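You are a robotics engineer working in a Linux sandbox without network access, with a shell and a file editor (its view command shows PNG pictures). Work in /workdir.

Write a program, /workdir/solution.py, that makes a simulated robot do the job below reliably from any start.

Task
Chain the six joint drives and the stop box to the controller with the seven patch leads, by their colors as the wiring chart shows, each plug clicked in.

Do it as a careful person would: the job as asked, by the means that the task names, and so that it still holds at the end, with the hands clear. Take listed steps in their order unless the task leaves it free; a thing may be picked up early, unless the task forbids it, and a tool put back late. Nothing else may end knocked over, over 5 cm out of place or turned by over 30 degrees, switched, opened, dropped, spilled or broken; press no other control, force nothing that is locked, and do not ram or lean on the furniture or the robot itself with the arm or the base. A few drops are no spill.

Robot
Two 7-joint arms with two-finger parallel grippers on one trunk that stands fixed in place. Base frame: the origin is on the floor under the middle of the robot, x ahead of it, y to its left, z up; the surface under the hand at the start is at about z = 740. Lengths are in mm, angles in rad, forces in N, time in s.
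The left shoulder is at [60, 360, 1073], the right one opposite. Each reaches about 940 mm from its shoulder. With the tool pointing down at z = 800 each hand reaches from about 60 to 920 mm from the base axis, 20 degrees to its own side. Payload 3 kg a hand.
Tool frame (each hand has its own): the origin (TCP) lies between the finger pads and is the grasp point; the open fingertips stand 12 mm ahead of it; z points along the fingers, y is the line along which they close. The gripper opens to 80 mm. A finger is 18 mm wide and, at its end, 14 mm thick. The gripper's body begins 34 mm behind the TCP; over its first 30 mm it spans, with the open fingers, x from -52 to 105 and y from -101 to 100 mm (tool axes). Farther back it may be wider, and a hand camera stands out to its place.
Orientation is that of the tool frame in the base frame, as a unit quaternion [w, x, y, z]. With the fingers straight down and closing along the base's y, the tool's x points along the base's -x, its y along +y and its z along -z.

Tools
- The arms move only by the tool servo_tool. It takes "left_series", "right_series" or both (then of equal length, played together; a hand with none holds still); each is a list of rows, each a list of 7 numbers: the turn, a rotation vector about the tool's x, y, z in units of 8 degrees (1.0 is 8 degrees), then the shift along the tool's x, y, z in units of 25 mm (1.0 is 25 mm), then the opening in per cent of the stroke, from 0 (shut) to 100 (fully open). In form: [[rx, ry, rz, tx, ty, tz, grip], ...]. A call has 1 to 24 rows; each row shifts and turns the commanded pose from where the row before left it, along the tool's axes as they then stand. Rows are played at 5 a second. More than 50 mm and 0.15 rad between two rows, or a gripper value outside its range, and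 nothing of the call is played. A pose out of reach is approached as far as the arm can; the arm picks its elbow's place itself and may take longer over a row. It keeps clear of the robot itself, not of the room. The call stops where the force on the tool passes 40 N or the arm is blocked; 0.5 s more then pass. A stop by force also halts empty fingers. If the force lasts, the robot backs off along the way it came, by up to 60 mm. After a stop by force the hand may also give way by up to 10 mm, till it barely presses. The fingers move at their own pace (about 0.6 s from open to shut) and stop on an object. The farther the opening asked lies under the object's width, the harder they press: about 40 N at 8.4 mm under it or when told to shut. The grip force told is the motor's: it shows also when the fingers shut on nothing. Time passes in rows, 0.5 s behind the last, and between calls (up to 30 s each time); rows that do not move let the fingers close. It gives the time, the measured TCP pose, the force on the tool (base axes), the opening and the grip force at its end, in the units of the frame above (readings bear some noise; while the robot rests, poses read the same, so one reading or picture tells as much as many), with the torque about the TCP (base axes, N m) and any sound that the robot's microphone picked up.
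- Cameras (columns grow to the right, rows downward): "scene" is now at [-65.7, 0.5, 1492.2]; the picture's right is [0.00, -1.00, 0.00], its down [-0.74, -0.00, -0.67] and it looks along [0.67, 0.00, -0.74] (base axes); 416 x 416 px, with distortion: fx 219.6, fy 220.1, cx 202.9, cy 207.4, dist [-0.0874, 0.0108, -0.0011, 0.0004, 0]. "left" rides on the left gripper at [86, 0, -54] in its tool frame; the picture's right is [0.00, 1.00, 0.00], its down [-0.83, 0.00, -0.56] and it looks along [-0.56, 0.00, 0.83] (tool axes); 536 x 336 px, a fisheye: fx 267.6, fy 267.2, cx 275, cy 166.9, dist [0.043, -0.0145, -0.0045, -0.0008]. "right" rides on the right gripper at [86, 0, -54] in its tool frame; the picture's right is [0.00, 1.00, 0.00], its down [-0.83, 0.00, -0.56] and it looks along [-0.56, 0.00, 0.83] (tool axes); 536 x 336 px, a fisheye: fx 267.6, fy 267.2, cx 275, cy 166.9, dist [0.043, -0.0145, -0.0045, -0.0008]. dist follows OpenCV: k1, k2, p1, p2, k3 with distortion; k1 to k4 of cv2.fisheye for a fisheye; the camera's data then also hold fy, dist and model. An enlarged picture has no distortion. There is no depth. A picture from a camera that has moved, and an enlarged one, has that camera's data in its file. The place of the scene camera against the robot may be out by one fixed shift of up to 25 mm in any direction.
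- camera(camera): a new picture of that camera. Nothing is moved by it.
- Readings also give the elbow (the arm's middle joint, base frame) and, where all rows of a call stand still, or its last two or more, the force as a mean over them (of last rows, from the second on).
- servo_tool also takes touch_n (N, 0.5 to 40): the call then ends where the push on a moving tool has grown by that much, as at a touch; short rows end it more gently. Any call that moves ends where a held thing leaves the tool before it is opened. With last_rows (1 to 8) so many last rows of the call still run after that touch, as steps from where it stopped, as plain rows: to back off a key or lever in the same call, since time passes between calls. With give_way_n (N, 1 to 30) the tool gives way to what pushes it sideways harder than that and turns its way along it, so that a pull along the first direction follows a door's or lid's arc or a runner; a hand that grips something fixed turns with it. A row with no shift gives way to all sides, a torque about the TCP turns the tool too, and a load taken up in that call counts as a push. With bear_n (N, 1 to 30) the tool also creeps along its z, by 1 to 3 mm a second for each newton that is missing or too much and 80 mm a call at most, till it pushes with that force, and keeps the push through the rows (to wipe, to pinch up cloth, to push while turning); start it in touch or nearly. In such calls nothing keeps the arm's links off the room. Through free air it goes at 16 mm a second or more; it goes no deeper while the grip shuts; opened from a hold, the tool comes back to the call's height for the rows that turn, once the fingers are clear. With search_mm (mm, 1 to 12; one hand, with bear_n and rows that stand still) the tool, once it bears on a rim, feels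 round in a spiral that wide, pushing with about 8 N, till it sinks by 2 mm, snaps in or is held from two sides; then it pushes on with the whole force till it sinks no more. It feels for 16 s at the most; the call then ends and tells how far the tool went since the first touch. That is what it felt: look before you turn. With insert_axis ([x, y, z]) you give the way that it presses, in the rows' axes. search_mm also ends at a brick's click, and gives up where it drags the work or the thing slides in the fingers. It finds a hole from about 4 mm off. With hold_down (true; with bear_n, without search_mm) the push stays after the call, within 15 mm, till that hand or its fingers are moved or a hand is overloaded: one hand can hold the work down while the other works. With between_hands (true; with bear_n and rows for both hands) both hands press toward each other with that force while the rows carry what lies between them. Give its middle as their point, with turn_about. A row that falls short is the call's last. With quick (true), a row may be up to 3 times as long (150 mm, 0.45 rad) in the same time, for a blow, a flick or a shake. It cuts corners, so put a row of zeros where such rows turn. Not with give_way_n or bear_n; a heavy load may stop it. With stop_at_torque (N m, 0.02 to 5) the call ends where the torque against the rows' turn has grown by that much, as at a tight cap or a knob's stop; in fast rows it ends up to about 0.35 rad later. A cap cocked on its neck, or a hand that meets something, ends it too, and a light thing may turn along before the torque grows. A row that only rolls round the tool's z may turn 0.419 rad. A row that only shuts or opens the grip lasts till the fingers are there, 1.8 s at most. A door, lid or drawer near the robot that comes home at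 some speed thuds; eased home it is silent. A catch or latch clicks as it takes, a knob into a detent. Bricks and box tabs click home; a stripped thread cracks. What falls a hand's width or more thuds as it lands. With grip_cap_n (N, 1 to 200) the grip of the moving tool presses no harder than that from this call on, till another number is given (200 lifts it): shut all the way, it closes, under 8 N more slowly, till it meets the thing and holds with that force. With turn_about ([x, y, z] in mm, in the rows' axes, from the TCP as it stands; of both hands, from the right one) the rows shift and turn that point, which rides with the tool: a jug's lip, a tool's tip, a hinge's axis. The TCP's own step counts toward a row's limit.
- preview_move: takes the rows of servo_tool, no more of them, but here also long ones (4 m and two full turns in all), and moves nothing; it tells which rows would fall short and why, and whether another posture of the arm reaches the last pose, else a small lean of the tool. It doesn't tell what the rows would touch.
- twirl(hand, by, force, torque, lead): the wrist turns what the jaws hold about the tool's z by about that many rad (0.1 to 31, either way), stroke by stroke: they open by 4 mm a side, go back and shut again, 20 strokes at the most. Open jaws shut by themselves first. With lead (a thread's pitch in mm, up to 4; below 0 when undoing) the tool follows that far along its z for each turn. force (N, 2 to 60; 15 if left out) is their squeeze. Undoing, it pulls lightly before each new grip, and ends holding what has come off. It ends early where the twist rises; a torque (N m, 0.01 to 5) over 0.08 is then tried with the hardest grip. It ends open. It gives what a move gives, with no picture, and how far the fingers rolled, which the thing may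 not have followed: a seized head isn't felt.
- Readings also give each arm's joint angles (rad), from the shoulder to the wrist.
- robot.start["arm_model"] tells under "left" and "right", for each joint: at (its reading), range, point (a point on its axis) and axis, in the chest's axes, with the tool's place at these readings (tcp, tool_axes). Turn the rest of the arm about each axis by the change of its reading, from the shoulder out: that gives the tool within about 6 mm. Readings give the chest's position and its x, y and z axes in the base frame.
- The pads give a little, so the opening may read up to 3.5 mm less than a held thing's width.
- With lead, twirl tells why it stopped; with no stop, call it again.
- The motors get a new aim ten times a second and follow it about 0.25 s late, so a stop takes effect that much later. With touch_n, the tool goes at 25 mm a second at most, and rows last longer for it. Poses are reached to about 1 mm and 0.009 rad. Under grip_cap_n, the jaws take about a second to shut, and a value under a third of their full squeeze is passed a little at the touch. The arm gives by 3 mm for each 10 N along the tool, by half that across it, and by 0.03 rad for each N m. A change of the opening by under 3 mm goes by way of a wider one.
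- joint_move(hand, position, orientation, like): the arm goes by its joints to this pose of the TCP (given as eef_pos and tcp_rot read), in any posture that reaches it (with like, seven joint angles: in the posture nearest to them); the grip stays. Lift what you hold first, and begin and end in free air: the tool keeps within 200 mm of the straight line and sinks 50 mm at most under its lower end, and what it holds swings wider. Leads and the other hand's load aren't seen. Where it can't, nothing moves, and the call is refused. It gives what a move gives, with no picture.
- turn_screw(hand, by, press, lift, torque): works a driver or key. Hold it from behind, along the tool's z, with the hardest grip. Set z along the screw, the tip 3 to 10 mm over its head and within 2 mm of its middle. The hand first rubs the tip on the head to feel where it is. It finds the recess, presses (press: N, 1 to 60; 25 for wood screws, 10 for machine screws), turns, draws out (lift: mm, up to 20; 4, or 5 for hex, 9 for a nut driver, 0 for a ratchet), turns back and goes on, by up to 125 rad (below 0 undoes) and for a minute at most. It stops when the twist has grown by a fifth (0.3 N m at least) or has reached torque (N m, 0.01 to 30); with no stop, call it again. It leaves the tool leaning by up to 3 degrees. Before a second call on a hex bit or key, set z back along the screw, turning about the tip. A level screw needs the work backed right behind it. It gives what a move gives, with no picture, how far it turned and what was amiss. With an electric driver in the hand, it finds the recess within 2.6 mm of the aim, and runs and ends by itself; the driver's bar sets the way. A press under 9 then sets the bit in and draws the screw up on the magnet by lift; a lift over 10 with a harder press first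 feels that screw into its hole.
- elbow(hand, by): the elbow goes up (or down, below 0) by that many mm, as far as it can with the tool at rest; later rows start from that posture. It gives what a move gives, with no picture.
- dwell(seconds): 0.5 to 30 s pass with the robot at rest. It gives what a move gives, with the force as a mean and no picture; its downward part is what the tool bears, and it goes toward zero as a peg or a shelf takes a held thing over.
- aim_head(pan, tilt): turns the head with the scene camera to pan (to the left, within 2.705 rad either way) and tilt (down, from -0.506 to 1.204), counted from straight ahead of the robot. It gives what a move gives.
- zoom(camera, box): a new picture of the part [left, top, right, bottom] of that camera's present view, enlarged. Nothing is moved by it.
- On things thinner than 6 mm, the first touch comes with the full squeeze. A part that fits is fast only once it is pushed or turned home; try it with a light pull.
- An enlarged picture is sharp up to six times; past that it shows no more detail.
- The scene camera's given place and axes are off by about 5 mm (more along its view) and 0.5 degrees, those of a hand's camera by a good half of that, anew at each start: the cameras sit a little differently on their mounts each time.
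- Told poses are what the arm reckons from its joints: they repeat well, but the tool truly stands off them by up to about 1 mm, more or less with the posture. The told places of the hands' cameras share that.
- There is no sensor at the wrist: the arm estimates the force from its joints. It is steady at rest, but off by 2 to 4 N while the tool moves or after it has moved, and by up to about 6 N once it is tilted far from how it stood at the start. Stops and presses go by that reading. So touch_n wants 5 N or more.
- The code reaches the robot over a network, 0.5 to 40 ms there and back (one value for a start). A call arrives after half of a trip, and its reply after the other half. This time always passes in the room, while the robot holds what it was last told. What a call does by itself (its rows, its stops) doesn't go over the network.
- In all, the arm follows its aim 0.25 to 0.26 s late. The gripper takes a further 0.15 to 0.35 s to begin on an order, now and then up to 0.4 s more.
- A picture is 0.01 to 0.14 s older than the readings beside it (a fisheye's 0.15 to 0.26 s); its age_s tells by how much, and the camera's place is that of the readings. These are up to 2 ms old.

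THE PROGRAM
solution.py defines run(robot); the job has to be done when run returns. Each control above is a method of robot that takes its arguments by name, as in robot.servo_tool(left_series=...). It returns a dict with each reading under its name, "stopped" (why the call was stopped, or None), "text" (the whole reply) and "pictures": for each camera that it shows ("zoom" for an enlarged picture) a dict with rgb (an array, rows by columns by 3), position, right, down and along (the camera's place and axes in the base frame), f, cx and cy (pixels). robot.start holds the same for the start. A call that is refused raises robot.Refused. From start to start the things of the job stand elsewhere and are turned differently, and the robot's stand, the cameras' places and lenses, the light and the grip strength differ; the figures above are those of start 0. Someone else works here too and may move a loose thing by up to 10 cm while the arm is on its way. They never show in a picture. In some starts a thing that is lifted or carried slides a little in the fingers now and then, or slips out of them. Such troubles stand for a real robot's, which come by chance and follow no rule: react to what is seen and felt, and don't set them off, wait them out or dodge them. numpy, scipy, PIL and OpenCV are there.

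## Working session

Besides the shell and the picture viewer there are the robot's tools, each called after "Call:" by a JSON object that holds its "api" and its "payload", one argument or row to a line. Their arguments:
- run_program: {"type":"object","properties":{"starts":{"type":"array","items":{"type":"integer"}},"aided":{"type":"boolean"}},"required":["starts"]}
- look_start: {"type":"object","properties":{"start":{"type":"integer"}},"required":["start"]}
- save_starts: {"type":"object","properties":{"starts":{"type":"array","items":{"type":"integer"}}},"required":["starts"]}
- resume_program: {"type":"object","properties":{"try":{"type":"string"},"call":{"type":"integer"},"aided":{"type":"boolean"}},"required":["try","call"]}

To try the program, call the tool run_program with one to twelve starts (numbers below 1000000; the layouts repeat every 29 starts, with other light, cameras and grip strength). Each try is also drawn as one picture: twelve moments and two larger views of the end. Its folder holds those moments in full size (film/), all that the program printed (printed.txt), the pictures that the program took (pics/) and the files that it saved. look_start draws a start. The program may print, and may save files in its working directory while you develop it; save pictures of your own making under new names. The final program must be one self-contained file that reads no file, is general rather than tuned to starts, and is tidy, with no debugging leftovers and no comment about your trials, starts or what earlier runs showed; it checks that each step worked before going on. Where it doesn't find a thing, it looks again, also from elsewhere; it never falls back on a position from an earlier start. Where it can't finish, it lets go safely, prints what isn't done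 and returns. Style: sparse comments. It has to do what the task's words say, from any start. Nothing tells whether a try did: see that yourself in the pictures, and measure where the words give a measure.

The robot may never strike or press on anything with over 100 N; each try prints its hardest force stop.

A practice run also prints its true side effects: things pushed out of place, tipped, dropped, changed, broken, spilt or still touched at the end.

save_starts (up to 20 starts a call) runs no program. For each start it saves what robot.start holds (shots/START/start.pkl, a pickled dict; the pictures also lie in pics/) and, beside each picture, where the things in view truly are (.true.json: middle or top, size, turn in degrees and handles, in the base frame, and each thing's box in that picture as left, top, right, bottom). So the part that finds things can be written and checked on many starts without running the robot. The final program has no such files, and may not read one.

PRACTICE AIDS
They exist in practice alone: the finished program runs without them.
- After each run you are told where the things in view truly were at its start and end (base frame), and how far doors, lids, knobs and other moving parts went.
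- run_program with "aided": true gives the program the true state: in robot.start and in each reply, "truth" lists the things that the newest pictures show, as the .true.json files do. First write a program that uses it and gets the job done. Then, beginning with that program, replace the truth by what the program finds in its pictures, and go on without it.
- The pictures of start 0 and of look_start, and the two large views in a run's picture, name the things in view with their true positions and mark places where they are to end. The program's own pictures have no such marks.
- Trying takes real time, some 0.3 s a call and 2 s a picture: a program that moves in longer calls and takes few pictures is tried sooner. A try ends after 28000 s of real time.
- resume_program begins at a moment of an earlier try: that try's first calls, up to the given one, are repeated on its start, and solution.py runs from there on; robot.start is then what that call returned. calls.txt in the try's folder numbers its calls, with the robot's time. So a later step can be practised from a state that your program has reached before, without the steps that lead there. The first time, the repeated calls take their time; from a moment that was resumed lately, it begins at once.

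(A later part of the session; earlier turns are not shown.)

```bash
cd /workdir; ls dev runs; wc -l dev/p*.py solution.py
```

```text
dev:
base.py
build.py
devtools.py
geo.py
jl.py
lg.sh
lib.py
mont.py
p1_geom.py
p2_cal.py
p3_rail.py
p4_plugs.py
p5_leads.py
p6_arm.py
p7_job.py
t_detect.py
t_dims.py
t_fit.py
util.py
x_reach.py

runs:
003_start0
004_start0
005_start0
006_start0
007_start0
008_start0
009_start0
009_start1
009_start14
009_start18
009_start21
009_start24
009_start25
009_start27
009_start3
009_start4
009_start5
009_start7
010_start0
011_start0
012_start0
012_start1
012_start4
   145 dev/p1_geom.py
    42 dev/p2_cal.py
   138 dev/p3_rail.py
   191 dev/p4_plugs.py
    73 dev/p5_leads.py
   136 dev/p6_arm.py
   423 dev/p7_job.py
  1206 solution.py
  2354 total
```

```bash
cd /workdir; cat dev/p7_job.py
```

```text
# ---------------------------------------------------------------- the job

LEANS = np.array([22, 32, 42]) * DEG    # of the fingers toward the rail; the more, the higher the hand's camera
CARRY_HEIGHT = 125.0                    # of the tool over the sockets, so that the other plug hangs clear
GRIP_HEIGHT = 10.0                      # of the tool over a plug's axis
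STRIP = 140.0                           # depth of the strip before the sockets that has to be clear
BLOCKED = 20.0                          # cost of a grip with another lead in the fingers' way
RAIL_AXES = Frame([0, 0, 0], np.eye(3))


class Job:
    def __init__(self, robot):
        self.robot = robot
        self.arms = [Arm(robot, 'left'), Arm(robot, 'right')]
        self.rail = None
        self.seated = [False] * (2 * len(CHART))
        self.leads, self.tops = [], []
        self.held = self.refuge = None    # the plug in the tool frame, and where it can be laid down
        self.troubles = []

    # ---- places and ways

    def pose(self, x, y, z, yaw=0.0, lean=LEANS[0]):
        return self.rail * Frame([x, y, z], hand_axes(yaw, lean))

    def shifted(self, frame, x, y, z):
        return Frame(frame.p + self.rail.R @ [x, y, z], frame.R)

    def home(self, index):
        """A plug that sits in that socket."""
        return self.rail * Frame([-13, SOCKET_Y[index], 0], np.eye(3))

    def plug_boxes(self, but=None):
        return [box for i, seated in enumerate(self.seated) if seated and i != but
                for box in ((self.home(i), [-15, -8, -7], [13, 8, 7]), (self.home(i), [-28, -4, -4], [-15, 4, 4]))]

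    def room(self, tcp, opening):
        """How far the hand stays from the modules, the seated plugs and the table."""
        table = (self.rail, [-2000, -2000, -500], [2000, 2000, -SOCKET_HEIGHT])
        return clearance(tcp.out(hand_points(opening)), module_boxes(self.rail) + self.plug_boxes() + [table])

    def raised(self, tcp, height=CARRY_HEIGHT):
        return Frame([*tcp.p[:2], max(tcp.p[2], self.rail.p[2] + height)], tcp.R)

    def travel(self, arm, *goals, **options):
        """Up, across and down, with the other arm out of the way."""
        other = self.arms[arm.side > 0]
        aside = Frame([500, 500 * other.side, 1130], hand_axes(0, LEANS[0]))
        if min(arm.side * (goal.p[1] - other.aim.p[1]) for goal in goals) < 400 and other.off(aside) > 20:
            self.follow(other, aside)
        self.follow(arm, *goals, **options)

    def follow(self, arm, *goals, **options):
        way = [self.raised(arm.aim), *map(self.raised, goals), goals[-1]]
        if not arm.can_follow(*way):
            up = self.raised(arm.aim, CARRY_HEIGHT + 50)
            arm.move(way[0], self.shifted(up, min(0, -150 - self.rail.into(up.p)[0]), 0, 0), step=30)
            if arm.tcp.p[2] > self.rail.p[2] + CARRY_HEIGHT - 10:
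                arm.untwist()
            way[0] = self.raised(arm.aim)
        arm.go(*way, **options)

    # ---- looking

    def get_ready(self):
        for arm in self.arms:
            arm.go(*(Frame([560, 300 * arm.side, 1050], axes)
                     for axes in (hand_axes(arm.side * np.pi / 2, 0), hand_axes(0, 20 * DEG))))
            arm.posture = arm.joints
        for x, y, z in ((620, -40, 990), (560, -40, 1060), (600, 110, 1030), (600, -190, 1030)):
            for arm in sorted(self.arms, key=lambda arm: -arm.side * y):
                arm.go(Frame([x, y + 210 * arm.side, z], hand_axes(0, LEANS[-1])), opening=80, settle=True)
            for arm in self.arms:
                if arm.mount is arm.told:
                    arm.calibrate()
            views = [arm.look() for arm in self.arms]
            rail, score = locate_rail(views)
            rail, matched = fit_sockets(views, rail, list(range(len(SOCKET_Y))), 8, 0.02)
            note('rail', rail.p, rail.yaw, score, matched)  #DEV
            if score > 0.75 and matched >= 5:
                self.rail = rail
                return True
        return False

    def top_of(self, view, low, high, height=7.0):
        boxes = [(frame, np.array(a) - 3, np.array(b) + 3) for frame, a, b in self.plug_boxes()]
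        boxes += [(self.home(i), [-80, -6, -8], [-26, 6, 3]) for i, seated in enumerate(self.seated)
                  if seated and self.seated[i ^ 1]]
        return Top(view, self.rail, view.fingers + module_boxes(self.rail) + boxes, low, high, height)

    def survey(self):
        """Finds the loose leads, each hand over its half of the table; from elsewhere after a trouble."""
        x, y = ((0, 0), (50, 45), (-50, -45), (70, -45), (-70, 45))[len(self.troubles) % 5]
        for arm in sorted(self.arms, key=lambda arm: arm.side * arm.aim.p[1]):
            post = self.pose(x - 270, y - 300 + 205 * arm.side, 335)
            if arm.off(post) > 9:
                self.follow(arm, post, opening=80, settle=True)
        self.tops = [self.top_of(arm.look((arm.tcp * arm.mount).out([0, 0, 400])), [-500, -830], [0, 210])
                     for arm in self.arms]
        self.leads = merge_leads([lead for top in self.tops for lead in leads_in(top)])
        keep_survey(self)  #DEV

    def best_fit(self, view, colour, guess, spread, turns, but=None):
        boxes = view.fingers + module_boxes(self.rail) + self.plug_boxes(but)
        best = guess, 0.0
        for roll, dip in turns:
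            fit = fit_plug(view, colour, guess.nudged([0, 0, 0, roll, dip, 0]), spread, boxes)
            best = fit if fit[1] > best[1] else best
            if best[1] > 0.96:
                break
        keep_fit(self, view, best, boxes)  #DEV
        return best if best[1] > 0.6 else (guess, 0.0)

    def sight_plug(self, arm, lead, plug):
        """The plug's pose from close by, if the lead still lies as it did."""
        middle = np.mean([p.p for p in lead.plugs + [plug]], axis=0)
        yaw = np.clip(wrap(2 * plug.yaw) / 2, -0.5, 0.5)
        x, y = middle[:2] - 80 * attitude(yaw)[:2, 0]
        self.travel(arm, self.pose(min(x, -105), y, 70, yaw), opening=34, settle=True)
        view = arm.look(self.rail.out(middle), 230)
        top = self.top_of(view, middle[:2] - 90, middle[:2] + 90)
        found = [on_table(xy, heading) for _, xy, heading in top.plugs(lead.colour)]

        def again(p):
            return [f for f in found if np.linalg.norm(f.p - p.p) < 12 and abs(wrap(f.yaw - p.yaw)) < 0.6]

        visible = [p for p in lead.plugs if top.at('seen', p.out(patch([-26, 0, 26], [-9, 9], [0]))[:, :2]).min() > 0.9]
        if not again(plug) or (lead.tidy and not all(again(p) for p in visible)):
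            raise Trouble(f'the {lead.colour} lead is no longer where it was')
        seen, _ = self.best_fit(view, lead.colour, self.rail * again(plug)[0], [6, 6, 2.5, 0.15, 0.15, 0.2],
                                [(0, 0), (0.3, 0), (-0.3, 0), (0, 0.2)])
        return self.rail.inverse() * seen

    def sight_held(self, arm, colour):
        """Measures how the plug sits in the fingers."""
        if abs(arm.width - (PLUG_WIDTH - 0.8)) > 1.2:
            raise Trouble('the plug is not held by its sides')
        view = arm.look(arm.tcp.out(self.held.p), 190)

        def contrast(plug):
            points, n, px = colour_outline(view, plug, view.fingers)
            uv, image = view.project(plug.out(points)), view.colours[colour]
            return np.sum(sample(image, uv - 1.5 * px * n) - sample(image, uv + 1.5 * px * n))

        guess = max(((view.tcp * self.held).nudged([x, 0, 0, 0, 0, 0]) for x in np.arange(-16, 16.1, 2)), key=contrast)
        plug, quality = self.best_fit(view, colour, guess, [10, 0.6, 6, 0.02, 0.3, 0.03],
                                      [(0, dip) for dip in (0, 0.2, -0.2, 0.5, -0.5)])
        if quality < 0.75:
            raise Trouble('the held plug was not seen well')
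        self.held = view.tcp.inverse() * plug

    def sight_free_end(self, arm, index):
        """The free plug of a lead whose other plug is in."""
        colour, y = CHART[index // 2], SOCKET_Y[index ^ 1] + (-60 if index % 2 else 60)
        for dx, dy, z in ((0, 0, 55), (-40, -40, 95), (-40, 50, 95)):
            post = self.pose(dx - 105, y + dy, z, 0, LEANS[1])
            (arm.go if arm.off(post) < 220 else partial(self.travel, arm))(post, opening=36, settle=True)
            view = arm.look(self.rail.out([-45, y, -30]), 240)
            top = self.top_of(view, [-160, y - 110], [10, y + 110], 12)
            for _, xy, heading in sorted(top.plugs(colour), key=lambda f: np.hypot(f[1][0] + 40, f[1][1] - y)):
                guess = self.rail * Frame([*xy, top.z], attitude(heading, 0.25))
                plug, quality = self.best_fit(view, colour, guess, [6, 6, 6, 0.3, 0.25, 0.2],
                                              [(0.15, 0), (0, -0.2), (-0.2, 0), (0.45, 0.2)])
                if quality > 0.75:
                    return self.rail.inverse() * plug
        raise Trouble(f'the free plug for {SOCKET_NAMES[index]} was not found')

    # ---- gripping

    def plan_grip(self, arm, plug, lead):
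        """(cost, tool pose, opening) for a loose lead's plug; None where the hand can't get at it."""
        forward = abs(plug.yaw) < 65 * DEG
        heading, leans = (plug.yaw, LEANS) if forward else (wrap(2 * plug.yaw) / 2, LEANS - 14 * DEG)
        choices = [(2 * i + abs(off) / 4 + (back - 3) / 2 + (opening < 30), lean, off, back, opening)
                   for (i, lean), off, back, opening in product(enumerate(leans), (0, 10, -10, 20, -20), (3, 7, 11), (34, 24))
                   if opening > 30 or abs(off) <= 10]
        best = None
        for cost, lean, off, back, opening in sorted(choices):
            if best and cost >= best[0]:
                break
            spot = Frame(plug.out([-back, 0, 0]), attitude(heading + off * DEG))
            height = max(spot.p[2], 7 - SOCKET_HEIGHT) + GRIP_HEIGHT
            for other in self.leads:
                under = other.within(spot, [-14, -opening / 2 - 16], [12, opening / 2 + 16])
                if other is lead:
                    under &= np.abs(plug.into(np.c_[other.points, 0 * other.radius])[:, 1]) > 9
                if under.any():
                    cost += BLOCKED * (1 + np.any(other.radius[under] > 4))
                    height = max(height, 10.7 + GRIP_HEIGHT - SOCKET_HEIGHT)
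            tcp = self.pose(*spot.p[:2], height, spot.yaw, lean)
            if (not best or cost < best[0]) and arm.spare_reach(tcp) > 15 and self.room(tcp, opening) > 1.5:
                best = cost, tcp, opening
        return best

    def grip(self, arm, tcp, opening, plug, sink=0.0):
        """Comes down on a plug and shuts; with sink, first presses it level by that much in a light grip."""
        start = self.shifted(tcp, 0, 0, sink)
        above = self.shifted(start, -5 * (self.rail.into(tcp.p)[0] > -70), 0, 22)
        arm.go(self.shifted(above, 0, 0, 35), above, opening=opening, step=30)
        arm.move(start, step=5, touch_n=14)
        if arm.off(start) > 6:
            raise Trouble('the fingers met something beside the plug')
        if sink:
            arm.set_opening(PLUG_WIDTH - 1.2)
            arm.move(tcp, step=3)
        arm.set_opening(0)
        if not 11 < arm.width < 19:
            raise Trouble('the fingers missed the plug')
        held = arm.tcp.inverse() * self.rail * plug
        x, y = unit(held.R[:, 0] * [1, 0, 1]), np.array([0, np.sign(held.R[1, 1]), 0])
        self.held = Frame(held.p * [1, 0, 1], np.c_[x, y, np.cross(x, y)])

    def pick_up(self, arm, lead, plug, refuge):
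        seen = self.sight_plug(arm, lead, plug)
        plan = self.plan_grip(arm, seen, lead)
        if not plan:
            raise Trouble(f'the {lead.colour} plug is out of reach')
        note('grip plan', plan[0], plan[1].p, plan[2], 'lean', np.arccos(-plan[1].R[2, 2]) / DEG, 'room', self.room(plan[1], plan[2]))  #DEV
        self.grip(arm, *plan[1:], seen)
        self.refuge = refuge
        clear = self.shifted(arm.aim, -25 * (seen.p[0] > -90), 0, 12)
        arm.go(clear, self.raised(clear), step=25)

    def let_go(self, arm):
        arm.set_opening(min(arm.width + 13, 80))
        self.held = self.refuge = None
        arm.go(self.shifted(arm.aim, -15, 0, 45), step=25)

    def lay_down(self, arm):
        level = self.rail * self.refuge * self.held.inverse()
        level.p += UP * max(1.0, 1.5 - self.room(level, arm.width))
        if arm.off(level) > 110:
            self.travel(arm, self.shifted(level, 20, 0, 60), step=36)
        arm.go(self.shifted(level, 0, 0, 8), step=15)
        arm.move(level, step=4, touch_n=10)
        self.let_go(arm)

    # ---- clearing the way

    def free_place(self, arm, lead, plug):
        """Where that plug can be laid with its lead behind the strip, clear of all else."""
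        low, high = np.array([-115, -90]), np.array([40, 38])
        if plug is not lead.plugs[0]:
            low[1], high[1] = -high[1], -low[1]
        user, best = self.user_of(lead), None
        for x, y, _ in patch(np.arange(-STRIP - 45, -345, -15), np.arange(20, -640, -12), [0]):
            tcp = self.pose(x, y, 17 - SOCKET_HEIGHT)
            cost = 0.15 * np.hypot(x - plug.p[0], y - plug.p[1]) - 0.3 * x + 2 * max(70 - user.spare_reach(tcp), 0)
            if arm.spare_reach(tcp) < 35 or (best and cost >= best[0]):
                continue
            place = on_table((x, y), 0)
            cost += 40 * sum(other.within(place, low, high).sum() for other in self.leads if other is not lead)
            if not best or cost < best[0]:
                best = cost, place
        return best[1]

    def user_of(self, lead):
        """The arm that is to plug that lead in."""
        waiting = [k for k, colour in enumerate(CHART) if colour == lead.colour and not self.seated[2 * k]] or [0]
        rank = sum(other.colour == lead.colour and other.middle[1] > lead.middle[1] for other in self.leads)
        tcp = self.pose(-17, SOCKET_Y[2 * waiting[min(rank, len(waiting) - 1)]], 10)
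        return max(self.arms, key=lambda arm: arm.spare_reach(tcp))

    def put_aside(self, lead):
        for _ in self.leads:
            lead = next((other for other in self.leads if other is not lead and other.lies_on(lead)), lead)
        options = []
        for arm, plug in product(self.arms, lead.plugs):
            plan = self.plan_grip(arm, plug, lead)
            if plan:
                options.append((plan[0] + (plug is not lead.plugs[0]) - min(arm.spare_reach(plan[1]), 100) / 30, arm, plug))
        if not options:
            raise Trouble(f'no hand can get at a {lead.colour} lead')
        _, arm, plug = min(options, key=lambda option: option[0])
        place = self.free_place(arm, lead, plug)
        note('PARK', lead.colour, arm.name, plug.p, plug.yaw / DEG, '->', place.p)  #DEV
        self.pick_up(arm, lead, plug, place)
        self.lay_down(arm)

    # ---- plugging in

    def insert(self, arm, index):
        """Pushes the held plug into its socket till it clicks."""
        home = self.shifted(self.home(index), *arm.offset)
        ahead = self.rail.R[:, 0]
        for search in (5, 7, 9):
            arm.go(self.shifted(home, -45, 0, 0) * self.held.inverse(), step=25, settle=True)
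            self.sight_held(arm, CHART[index // 2])
            goal = home * self.held.inverse()
            note('held', self.held.p, 'lean', np.arcsin(goal.R[:, 2] @ ahead) / DEG, 'room', self.room(goal, 29))  #DEV
            if self.room(goal, 29) < 1 or goal.R[:, 2] @ ahead > np.sin(54 * DEG):
                raise Trouble('the plug sits badly in the fingers')
            arm.go(self.shifted(goal, -24, 0, 0), step=10)
            arm.move(self.shifted(goal, -16, 0, 0), step=5, touch_n=8)
            for push in ({'bear_n': 20, 'search_mm': search}, {'bear_n': 30}):
                arm.play([[0] * 6] * 8, insert_axis=(ahead @ arm.aim.R).tolist(), **push)
                reached = home.into(arm.tcp.out(self.held.p))
                clicked = 'snap' in str(arm.reply.get('heard'))
                note('PUSH', index, 'reached', reached, 'heard', arm.reply.get('heard'), 'went', [v for k, v in arm.reply.items() if 'went' in k], str(arm.reply['stopped'])[30:70], 'F', arm.force, 'w', arm.width)  #DEV
                if clicked or reached[0] < -9:
                    break
            if not arm.holding:
                raise Trouble('the plug slipped out of the fingers')
            if not clicked:
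                stopped = arm.move(self.shifted(arm.aim, -16, 0, 0), step=4, touch_n=12)
                clicked = bool(stopped) and arm.holding and home.into(arm.tcp.out(self.held.p))[0] > -6
            if clicked:
                self.seated[index] = True
                arm.offset[1:] += 0.6 * np.clip(reached[1:], -4, 4)
                return self.let_go(arm)
        raise Trouble(f'the plug did not click into {SOCKET_NAMES[index]}')

    def first_plug(self, index):
        """One step toward a lead's first plug: puts a lead aside, or plugs this one in."""
        colour, y = CHART[index // 2], SOCKET_Y[index]
        self.survey()
        goal = self.pose(-17, y, GRIP_HEIGHT)
        options = []
        for lead in self.leads:
            if lead.colour == colour:
                covered = any(other.lies_on(lead) for other in self.leads if other is not lead)
                cost = 25 * covered - 15 * (lead.points[:, 0].max() > -STRIP) - 0.02 * lead.middle[1]
                options.append((cost + 40 + 100 * (len(lead.plugs) < 2), lead, None))
                for arm in self.arms if lead.tidy and abs(lead.plugs[0].yaw) < 60 * DEG else []:
                    plan = arm.spare_reach(goal) > 30 and self.plan_grip(arm, lead.plugs[0], lead)
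                    if plan and plan[0] < BLOCKED:
                        spare = min(arm.spare_reach(goal), arm.spare_reach(plan[1]), 120)
                        options.append((cost + plan[0] - spare / 20, lead, arm))
        if not options:
            raise Trouble(f'no loose {colour} lead was found')
        _, lead, arm = min(options, key=lambda option: option[0])
        for other in self.leads:
            in_way = other.within(RAIL_AXES, [-STRIP, y - 125], [0, y + 35]).any()
            if other is not lead and (in_way or other.lies_on(lead)):
                return self.put_aside(other)
        if arm is None:
            return self.put_aside(lead)
        note('LEAD', index // 2, lead.colour, arm.name, lead.plugs[0].p, lead.plugs[0].yaw / DEG)  #DEV
        self.pick_up(arm, lead, lead.plugs[0], self.free_place(arm, lead, lead.plugs[0]))
        over = self.raised(self.shifted(self.home(index), -45, 0, 0) * self.held.inverse())
        way = [over]
        if any(self.seated) and lead.plugs[0].p[1] > y:
            way.insert(0, self.shifted(over, -90, 0, 0))
        self.travel(arm, *way, step=40)
        dev_peek(self, arm)  #DEV
        self.insert(arm, index)

    def second_plug(self, index):
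        need = self.pose(-30, SOCKET_Y[index] - 30, 17 - SOCKET_HEIGHT, 0.15, LEANS[-1])
        arm = max(self.arms, key=lambda arm: min(arm.spare_reach(need), 25) - arm.off(need) / 100)
        plug = self.sight_free_end(arm, index)
        dip = max(-plug.R[2, 0], 0)
        flat = on_table(plug.p[:2] + 10 * dip * plug.R[:2, 0], plug.yaw)
        plans = []
        for back, yaw, up in product((2, 5, 8, 11, 14), np.arange(-16, 17, 8) * DEG, (0, 2)):
            tcp = self.pose(*flat.out([-back, 0, GRIP_HEIGHT + 0.3 + up]), yaw, LEANS[-1])
            gap = clearance(tcp.out(hand_points(36)), self.plug_boxes())
            if self.room(tcp, 36) > 1.5:
                plans.append((back + 2 * up + 8 * abs(wrap(yaw - plug.yaw)) + 1.5 * max(7 - gap, 0), tcp))
        if not plans:
            raise Trouble(f'the free plug for {SOCKET_NAMES[index]} lies out of reach')
        cost, tcp = min(plans, key=lambda plan: plan[0])
        note('second', index, 'plug', plug.p - [0, SOCKET_Y[index - 1], 0], 'cost', cost, 'tcp', self.rail.into(tcp.p), 'yaw', tcp.yaw / DEG, 'room', self.room(tcp, 36))  #DEV
        self.grip(arm, tcp, 36, flat, min(12 * dip, 4) if dip > 0.12 else 0)
        self.refuge = on_table((-40, SOCKET_Y[index ^ 1] + (-58 if index % 2 else 58)), 0)
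        arm.go(self.shifted(arm.aim, min(-48 - flat.p[0], 0), 0, 2), step=10)
        self.insert(arm, index)

    # ---- the whole

    def recover(self):
        """Lays down what is held and takes the hands up."""
        for arm in self.arms:
            try:
                if arm.holding and self.refuge:
                    self.lay_down(arm)
            except Trouble:
                pass
            if arm.opening == 0 or arm.aim.p[2] < self.rail.p[2] + 40:
                arm.set_opening(max(arm.opening, min(arm.width + 13, 80)))
                arm.move(self.shifted(arm.aim, -15, 0, 60), step=20)
        self.held = self.refuge = None

    def inspect(self):
        """Looks at every plug; one that doesn't sit home no longer counts as seated."""
        for group in np.array_split(np.arange(len(self.seated)), 4)[::-1]:
            y = SOCKET_Y[group].mean()
            post = self.pose(-110, y, 75, 0, LEANS[1])
            arm = max(self.arms, key=lambda arm: min(arm.spare_reach(post), 30) - arm.off(post) / 100)
            self.travel(arm, post, opening=60, settle=True)
            view = arm.look(self.rail.out([-20, y, 0]), 320)
            for i in group:
                plug, quality = self.best_fit(view, CHART[i // 2], self.home(i), [6, 2, 0.5, 0.02, 0.02, 0.02], [(0, 0)], i)
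                note('inspect', i, float(quality), self.home(i).into(plug.p))  #DEV

    def work(self):
        for _ in range(60):
            if all(self.seated) or len(self.troubles) > 5:
                break
            index = next((i for i, s in enumerate(self.seated) if not s and self.seated[i ^ 1]), self.seated.index(False))
            try:
                (self.second_plug if self.seated[index ^ 1] else self.first_plug)(index)
            except Trouble as trouble:
                note('TROUBLE', trouble)  #DEV
                self.troubles.append(str(trouble))
                self.recover()
        try:
            self.inspect()
            self.survey()
        except Trouble as trouble:
            note('TROUBLE', trouble)  #DEV


def run(robot):
    job = Job(robot)
    dev_start(job)  #DEV
    if not job.get_ready():
        print('Nothing is done: the rail with the modules was not found.')
        return
    job.work()
    print(sum(job.seated), len(job.troubles))
```

```bash
cd /workdir; cat dev/p1_geom.py dev/p2_cal.py dev/p3_rail.py
```

```text
from functools import cached_property, partial
from itertools import product

import cv2
import numpy as np
from scipy import ndimage
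from scipy.optimize import least_squares
from scipy.spatial.transform import Rotation

UP = np.array([0.0, 0.0, 1.0])
DEG = np.pi / 180


# ---------------------------------------------------------------- geometry

def unit(v):
    v = np.asarray(v, float)
    return v / (np.linalg.norm(v, axis=-1, keepdims=True) + 1e-12)


def turn(rotvec):
    return cv2.Rodrigues(np.asarray(rotvec, float))[0]


def rotvec(matrix):
    return Rotation.from_matrix(matrix).as_rotvec()


def wrap(angle):
    return (angle + np.pi) % (2 * np.pi) - np.pi


def attitude(yaw, dip=0.0, roll=0.0):
    """Axes of a thing that heads along yaw, its nose down by dip."""
    return turn([0, 0, yaw]) @ turn([0, dip, 0]) @ turn([roll, 0, 0])


def hand_axes(yaw, lean):
    """Tool axes with the camera in front and the fingers leaning ahead."""
    return attitude(yaw, -lean) @ np.diag([1.0, -1.0, -1.0])


class Frame:
    def __init__(self, p, R):
        self.p, self.R = np.array(p, float), np.array(R, float)

    def out(self, points):
        return np.asarray(points, float) @ self.R.T + self.p

    def into(self, points):
        return (np.asarray(points, float) - self.p) @ self.R

    def __mul__(self, other):
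        return Frame(self.out(other.p), self.R @ other.R)

    def inverse(self):
        return Frame(-self.R.T @ self.p, self.R.T)

    def nudged(self, step):
        return self * Frame(step[:3], turn(step[3:6]))

    @property
    def yaw(self):
        return np.arctan2(self.R[1, 0], self.R[0, 0])


class View:
    """A picture with its lens and the camera's pose."""

    def __init__(self, picture, pose=None):
        self.rgb = np.asarray(picture['rgb'], np.float32)
        axes = np.array([picture['right'], picture['down'], picture['along']], float).T
        self.pose = pose or Frame(picture['position'], turn(rotvec(axes)))
        self.f = np.array([picture['f'], picture.get('fy', picture['f'])], float)
        self.c = np.array([picture['cx'], picture['cy']], float)
        self.dist = picture['dist'] if picture.get('model') == 'fisheye' else None
        self.light = np.log(cv2.GaussianBlur(self.rgb.mean(2), (0, 0), 0.8) + 25)

    @cached_property
    def colours(self):
        return {name: np.asarray(m, np.float32) for name, m in colour_maps(self.rgb).items()}

    def project(self, points, pose=None):
        q = (pose or self.pose).into(points)
        if self.dist is None:
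            return q[..., :2] / np.maximum(q[..., 2:], 1.0) * self.f + self.c
        r = np.linalg.norm(q[..., :2], axis=-1, keepdims=True) + 1e-9
        t = np.minimum(np.arctan2(r, q[..., 2:]), 1.3)
        bent = t * np.polyval([*self.dist[3::-1], 1.0], t * t)
        return q[..., :2] / r * bent * self.f + self.c

    def inside(self, uv, margin=2):
        h, w = self.light.shape
        return ((uv[..., 0] > margin) & (uv[..., 0] < w - 1 - margin)
                & (uv[..., 1] > margin) & (uv[..., 1] < h - 1 - margin))


def sample(image, uv):
    uv = np.asarray(uv, np.float32)
    flat = uv.reshape(-1, 2)
    pad = np.zeros((-len(flat) % 512 or 512 * (len(flat) == 0), 2), np.float32)
    values = cv2.remap(image, np.vstack([flat, pad]).reshape(-1, 512, 2), None,
                       cv2.INTER_LINEAR, borderMode=cv2.BORDER_REPLICATE)
    return values.reshape(-1, *image.shape[2:])[:len(flat)].reshape(uv.shape[:-1] + image.shape[2:])


def find_edges(image, uv, normals, reach, sign):
    """Nearest strong step of the given sign (0: either) along each normal: (point, strength)."""
    steps = np.arange(-reach - 2, reach + 2.01, 0.5)
    along = normals[:, ::-1] * [1, -1]
    line = uv[:, None] + steps[None, :, None] * normals[:, None]
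    profile = sum(sample(image, line + k * along[:, None]) for k in (-1.5, 0, 1.5)) / 3
    slope = 2 * ndimage.gaussian_filter1d(profile, 1.6, axis=1, order=1, mode='nearest')
    sign = np.broadcast_to(sign, len(uv))[:, None]
    slope = np.where(sign == 0, np.abs(slope), slope * sign)
    best = 3 + np.argmax((slope * (1 - 0.5 * (steps / (reach + 2)) ** 2))[:, 3:-3], axis=1)
    row = np.arange(len(uv))
    best += (slope[row, best + 1] > slope[row, best]) * 1 - (slope[row, best - 1] > slope[row, best])
    a, b, c = slope[row, best - 1], slope[row, best], slope[row, best + 1]
    peak = (b >= a) & (b >= c) & (b > 0)
    shift = steps[best] + 0.25 * np.where(peak, (a - c) / (a - 2 * b + c - 1e-9), 0)
    return uv + shift[:, None] * normals, np.where(peak, b, 0.0)


def edge_points(start, end, outward, count):
    """Points along a straight edge, its direction and the way across it."""
    t = (np.arange(count)[:, None] + 0.5) / count
    start, end = np.array(start, float), np.array(end, float)
    return np.stack(np.broadcast_arrays(start + t * (end - start), unit(end - start), outward), 1)


def image_normals(project, edges):
    uv = project(edges[:, 0])
    normal = unit(project(edges[:, 0] + 0.1 * edges[:, 1]) - uv)[:, ::-1] * [1, -1]
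    across = project(edges[:, 0] + 0.1 * edges[:, 2]) - uv
    return uv, normal * np.sign(np.sum(normal * across, 1, keepdims=True))


def soften(errors, scale):
    """Residuals whose squares grow only slowly past scale."""
    return np.sign(errors) * scale * np.sqrt(np.log1p((errors / scale) ** 2))


def solve(residuals, start, size):
    return least_squares(residuals, start, x_scale=size, method='trf', max_nfev=12, ftol=1e-4, xtol=1e-5).x


# ---------------------------------------------------------------- hand camera on its mount

def pad_edges(width):
    edges = []
    for s in (1, -1):
        y = s * width / 2
        edges += [edge_points([8.3, y + s * 9.43, -3.5], [8.3, y + s * 9.43, 7], [0, s, 0], 14),
                  edge_points([6.8, y + s * 8.04, -5], [-7, y + s * 8.04, -5], [0, s, 0], 14),
                  edge_points([-8.5, y + s * 2.5, -5], [-8.5, y + s * 7.5, -5], [-1, 0, 0], 10),
                  edge_points([8.3, y + s * 2.5, 10.55], [8.3, y + s * 8, 10.55], [0, 0, 1], 10)]
    return np.vstack(edges)


def fit_mount(views, widths, told):
    """The camera's true pose in the tool frame, from the dark finger pads; None if they don't fit."""
    models = [pad_edges(w) for w in widths]

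    def contrast(shift):
        pose, total = told.nudged([*shift, 0, 0, 0]), 0.0
        for view, edges in zip(views, models):
            uv, n = image_normals(lambda p: view.project(p, pose), edges[::2])
            total += np.minimum(sample(view.light, uv + 4 * n) - sample(view.light, uv - 4 * n), 0.5).sum()
        return total

    x = np.zeros(6)
    x[:3] = max(((i, j, k) for i in range(-7, 8) for j in range(-7, 8) for k in range(-12, 13, 4)), key=contrast)
    for reach in (10, 5, 2.5):
        seen = []
        for view, edges in zip(views, models):
            uv, n = image_normals(lambda p: view.project(p, told.nudged(x)), edges)
            q, strength = find_edges(view.light, uv, n, reach, 1)
            ok = (strength > 0.03) & view.inside(q)
            seen.append((view, edges[ok, 0], q[ok], n[ok]))

        def errors(x):
            return np.concatenate([np.sum((v.project(p, told.nudged(x)) - q) * n, 1) for v, p, q, n in seen])

        x = solve(lambda x: np.r_[soften(errors(x), reach / 4), x[:3] / 12, x[3:] / 0.015], x, [1] * 3 + [0.01] * 3)
    good = np.sum(np.abs(errors(x)) < 0.8) / sum(map(len, models))
    return told.nudged(x) if good > 0.6 else None


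# ---------------------------------------------------------------- colours

def colour_maps(rgb):
    """Per lead colour, how strongly each pixel shows it; and brightness against the table's."""
    rgb = cv2.GaussianBlur(rgb, (0, 0), 0.7)
    few = rgb[::4, ::4].reshape(-1, 3)
    plain = few[(np.ptp(few, axis=1) < 0.33 * few.max(1)) & (few.min(1) > 30) & (few.max(1) < 250)]
    if len(plain) < 50:
        plain = np.full((1, 3), 128, np.float32)
    rgb = rgb / np.median(plain / plain.mean(1, keepdims=True), axis=0)
    level = float(np.percentile(plain.mean(1), 65))
    r, g, b = np.moveaxis(rgb, 2, 0)
    tints = {'red': r - np.maximum(g, b) - np.maximum(g - b, 0),
             'blue': b - r - 0.5 * np.maximum(g - b, 0),
             'yellow': 1.2 * (np.minimum(r, g) - b - 0.7 * np.maximum(0.7 * r - g, 0))}
    maps = {'bright': rgb.mean(2) / level}
    for name, tint in tints.items():
        maps[name] = tint / (rgb.max(2) + 0.15 * level)
        maps[name + ' edges'] = tint / (cv2.GaussianBlur(rgb.max(2), (0, 0), 6) + 0.15 * level)
    return maps


# ---------------------------------------------------------------- the rail
# Its frame: origin in the stop box's socket, x into the modules, y to the left, z up.

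TABLE_Z = 740.0
SOCKET_HEIGHT = 52.0
SOCKET_Y = -np.cumsum([0, 67, 46, 53] + [40, 46] * 5 + [40]).astype(float)
SOCKET_NAMES = ['E-STOP OUT', 'STOP', 'BUS'] + [f'J{i} {end}' for i in range(1, 7) for end in ('IN', 'OUT')]
CHART = ['red'] + ['blue'] * 3 + ['yellow'] * 3    # lead k joins sockets 2k and 2k + 1


def patch(xs, ys, zs):
    return np.stack(np.meshgrid(xs, ys, zs), -1).reshape(-1, 3).astype(float)


def locate_rail(views):
    """Rough rail frame from wide pictures: a yellow box, a white one and six dark ones in a row."""
    drives = np.linspace(-153, -649, 9)
    table = -SOCKET_HEIGHT
    groups = [('yellow', np.vstack([patch([0], [-24, 24], [-30, 20]), patch([6], [-24, 0, 24], [46])]), 1.5),
              ('white', patch([6, 60], [-46, -90, -134], [56]), 1.0),
              ('dark', patch([0], drives, [-34, -18]), 1.5),
              ('dark', patch([4], drives, [56]), 1.0),
              ('dark', patch([0], [-153, -649], [-25, 25]), 0.7),
              ('pale', patch([0], [-48, -132], [-25, 18]), 0.7),
              ('pale', patch([-14], drives, [table]), 1.5),
              ('pale', patch([20, 50], [-672], [56]), 0.5)]
    layers = []
    for view in views:
        m = view.colours
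        plain = 1 - np.clip(m['yellow'] * 4 - 0.5, 0, 1)
        maps = {'yellow': 1 - plain, 'white': np.clip((m['bright'] - 0.85) * 5, 0, 1) * plain,
                'dark': np.clip((0.68 - m['bright']) * 6, 0, 1), 'pale': np.clip((m['bright'] - 0.5) * 6, 0, 1) * plain}
        layers.append({k: cv2.GaussianBlur(v.astype(np.float32), (0, 0), 1.5) for k, v in maps.items()})

    def scores(xy, yaw):
        total = np.zeros(len(xy))
        origins = np.c_[xy, np.full(len(xy), TABLE_Z + SOCKET_HEIGHT)]
        for kind, points, weight in groups:
            world = origins[:, None] + points @ attitude(yaw).T
            value, seen = 0.0, 0.0
            for view, layer in zip(views, layers):
                uv = view.project(world)
                ok = view.inside(uv) / (1 + np.sum(((uv - view.c) / 150) ** 4, -1))
                value, seen = value + ok * sample(layer[kind], uv), seen + ok
            total += weight * ((value + 0.003) / (seen + 0.01)).mean(1)
        return total / sum(g[2] for g in groups)

    best = np.array([790.0, 280.0, 0.0])
    for spans, steps in (((150, 336, 24 * DEG), (12, 14, 3 * DEG)), ((18, 20, 4 * DEG), (3, 4, 0.5 * DEG)),
                         ((4, 4, 0.6 * DEG), (1, 1, 0.15 * DEG))):
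        xs, ys, yaws = (c + np.arange(-s, s + d / 2, d) for c, s, d in zip(best, spans, steps))
        xy = patch(xs, ys, [0])[:, :2]
        table_of_scores = np.array([scores(xy, yaw) for yaw in yaws])
        i, j = np.unravel_index(table_of_scores.argmax(), table_of_scores.shape)
        best = np.array([*xy[j], yaws[i]])
    return Frame([*best[:2], TABLE_Z + SOCKET_HEIGHT], attitude(best[2])), table_of_scores.max()


def socket_edges(index):
    """Edges of a socket's hole and of its frame, with the sign of each step in brightness."""
    edges, signs = [], []
    middle = np.array([0, SOCKET_Y[index], 0])
    for w, h, sign in [(6.45, 4.45, 1), (9.55, 8.05, -1)]:
        for s in (1, -1):
            edges += [edge_points(middle + [0, s * w, 1 - h], middle + [0, s * w, h - 1], [0, s, 0], 6),
                      edge_points(middle + [0, 1 - w, s * h], middle + [0, w - 1, s * h], [0, 0, s], 6)]
            signs += [sign if index > 2 or sign > 0 else -sign] * 12
    keep = 48 if index > 2 else 24
    return np.vstack(edges)[:keep], np.array(signs)[:keep]


def fit_sockets(views, rail, indices, play, yaw_play):
    """The rail's frame refined on empty sockets; with how many sockets were matched."""
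    parts = [socket_edges(i) for i in indices]
    edges, signs = np.vstack([p[0] for p in parts]), np.concatenate([p[1] for p in parts])
    owner = np.concatenate([np.full(len(p[1]), i) for i, p in zip(indices, parts)])
    x = np.zeros(4)

    def placed(x):
        return rail.nudged([*x[:3], 0, 0, x[3]])

    pivot = np.array([0, np.mean(SOCKET_Y[indices]), 0])
    rail, edges = rail.nudged([*pivot, 0, 0, 0]), edges - np.array([pivot, 0 * UP, 0 * UP])
    sights = [image_normals(lambda p: v.project(rail.out(p)), edges) for v in views]
    used = [v.inside(uv, 8) for v, (uv, _) in zip(views, sights)]
    if sum(u.sum() for u in used) < 24:
        return rail.nudged([*-pivot, 0, 0, 0]), 0
    span = np.arange(-play, play + 0.1, 0.75)
    shifts = patch(span, span, [0])
    best = -np.inf
    for yaw in np.linspace(-yaw_play, yaw_play, 1 + 2 * int(yaw_play / 0.012)):
        total = 0
        for view, (_, n), use in zip(views, sights, used):
            uv = view.project(rail.out(edges[use, 0] @ attitude(yaw).T + shifts[:, None]))
            step = (sample(view.light, uv + 2 * n[use]) - sample(view.light, uv - 2 * n[use])) * signs[use]
            total = total + np.clip(step, -0.25, 0.25).sum(1)
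        if total.max() > best:
            best, x = total.max(), np.array([*shifts[total.argmax()], yaw])
    for reach in (4, 2.5, 1.5):
        seen = []
        for view, use in zip(views, used):
            uv, n = image_normals(lambda p: view.project(placed(x).out(p)), edges)
            q, strength = find_edges(view.light, uv, n, reach, signs)
            ok = (strength > 0.012) & view.inside(q) & use
            seen.append((view, edges[ok, 0], q[ok], n[ok], owner[ok]))

        def errors(x):
            return np.concatenate([np.sum((v.project(placed(x).out(p)) - q) * n, 1) for v, p, q, n, _ in seen])

        x = solve(lambda x: np.r_[soften(errors(x), reach / 3), x[:2] / play, x[2] / 0.15, x[3] / (yaw_play + 1e-4)],
                  x, [1, 1, 1, 0.01])
    hits = np.concatenate([s[4] for s in seen])[np.abs(errors(x)) < 0.9]
    matched = sum(np.sum(hits == i) > 0.6 * np.sum(owner == i) for i in indices)
    return placed(x).nudged([*-pivot, 0, 0, 0]), matched
```

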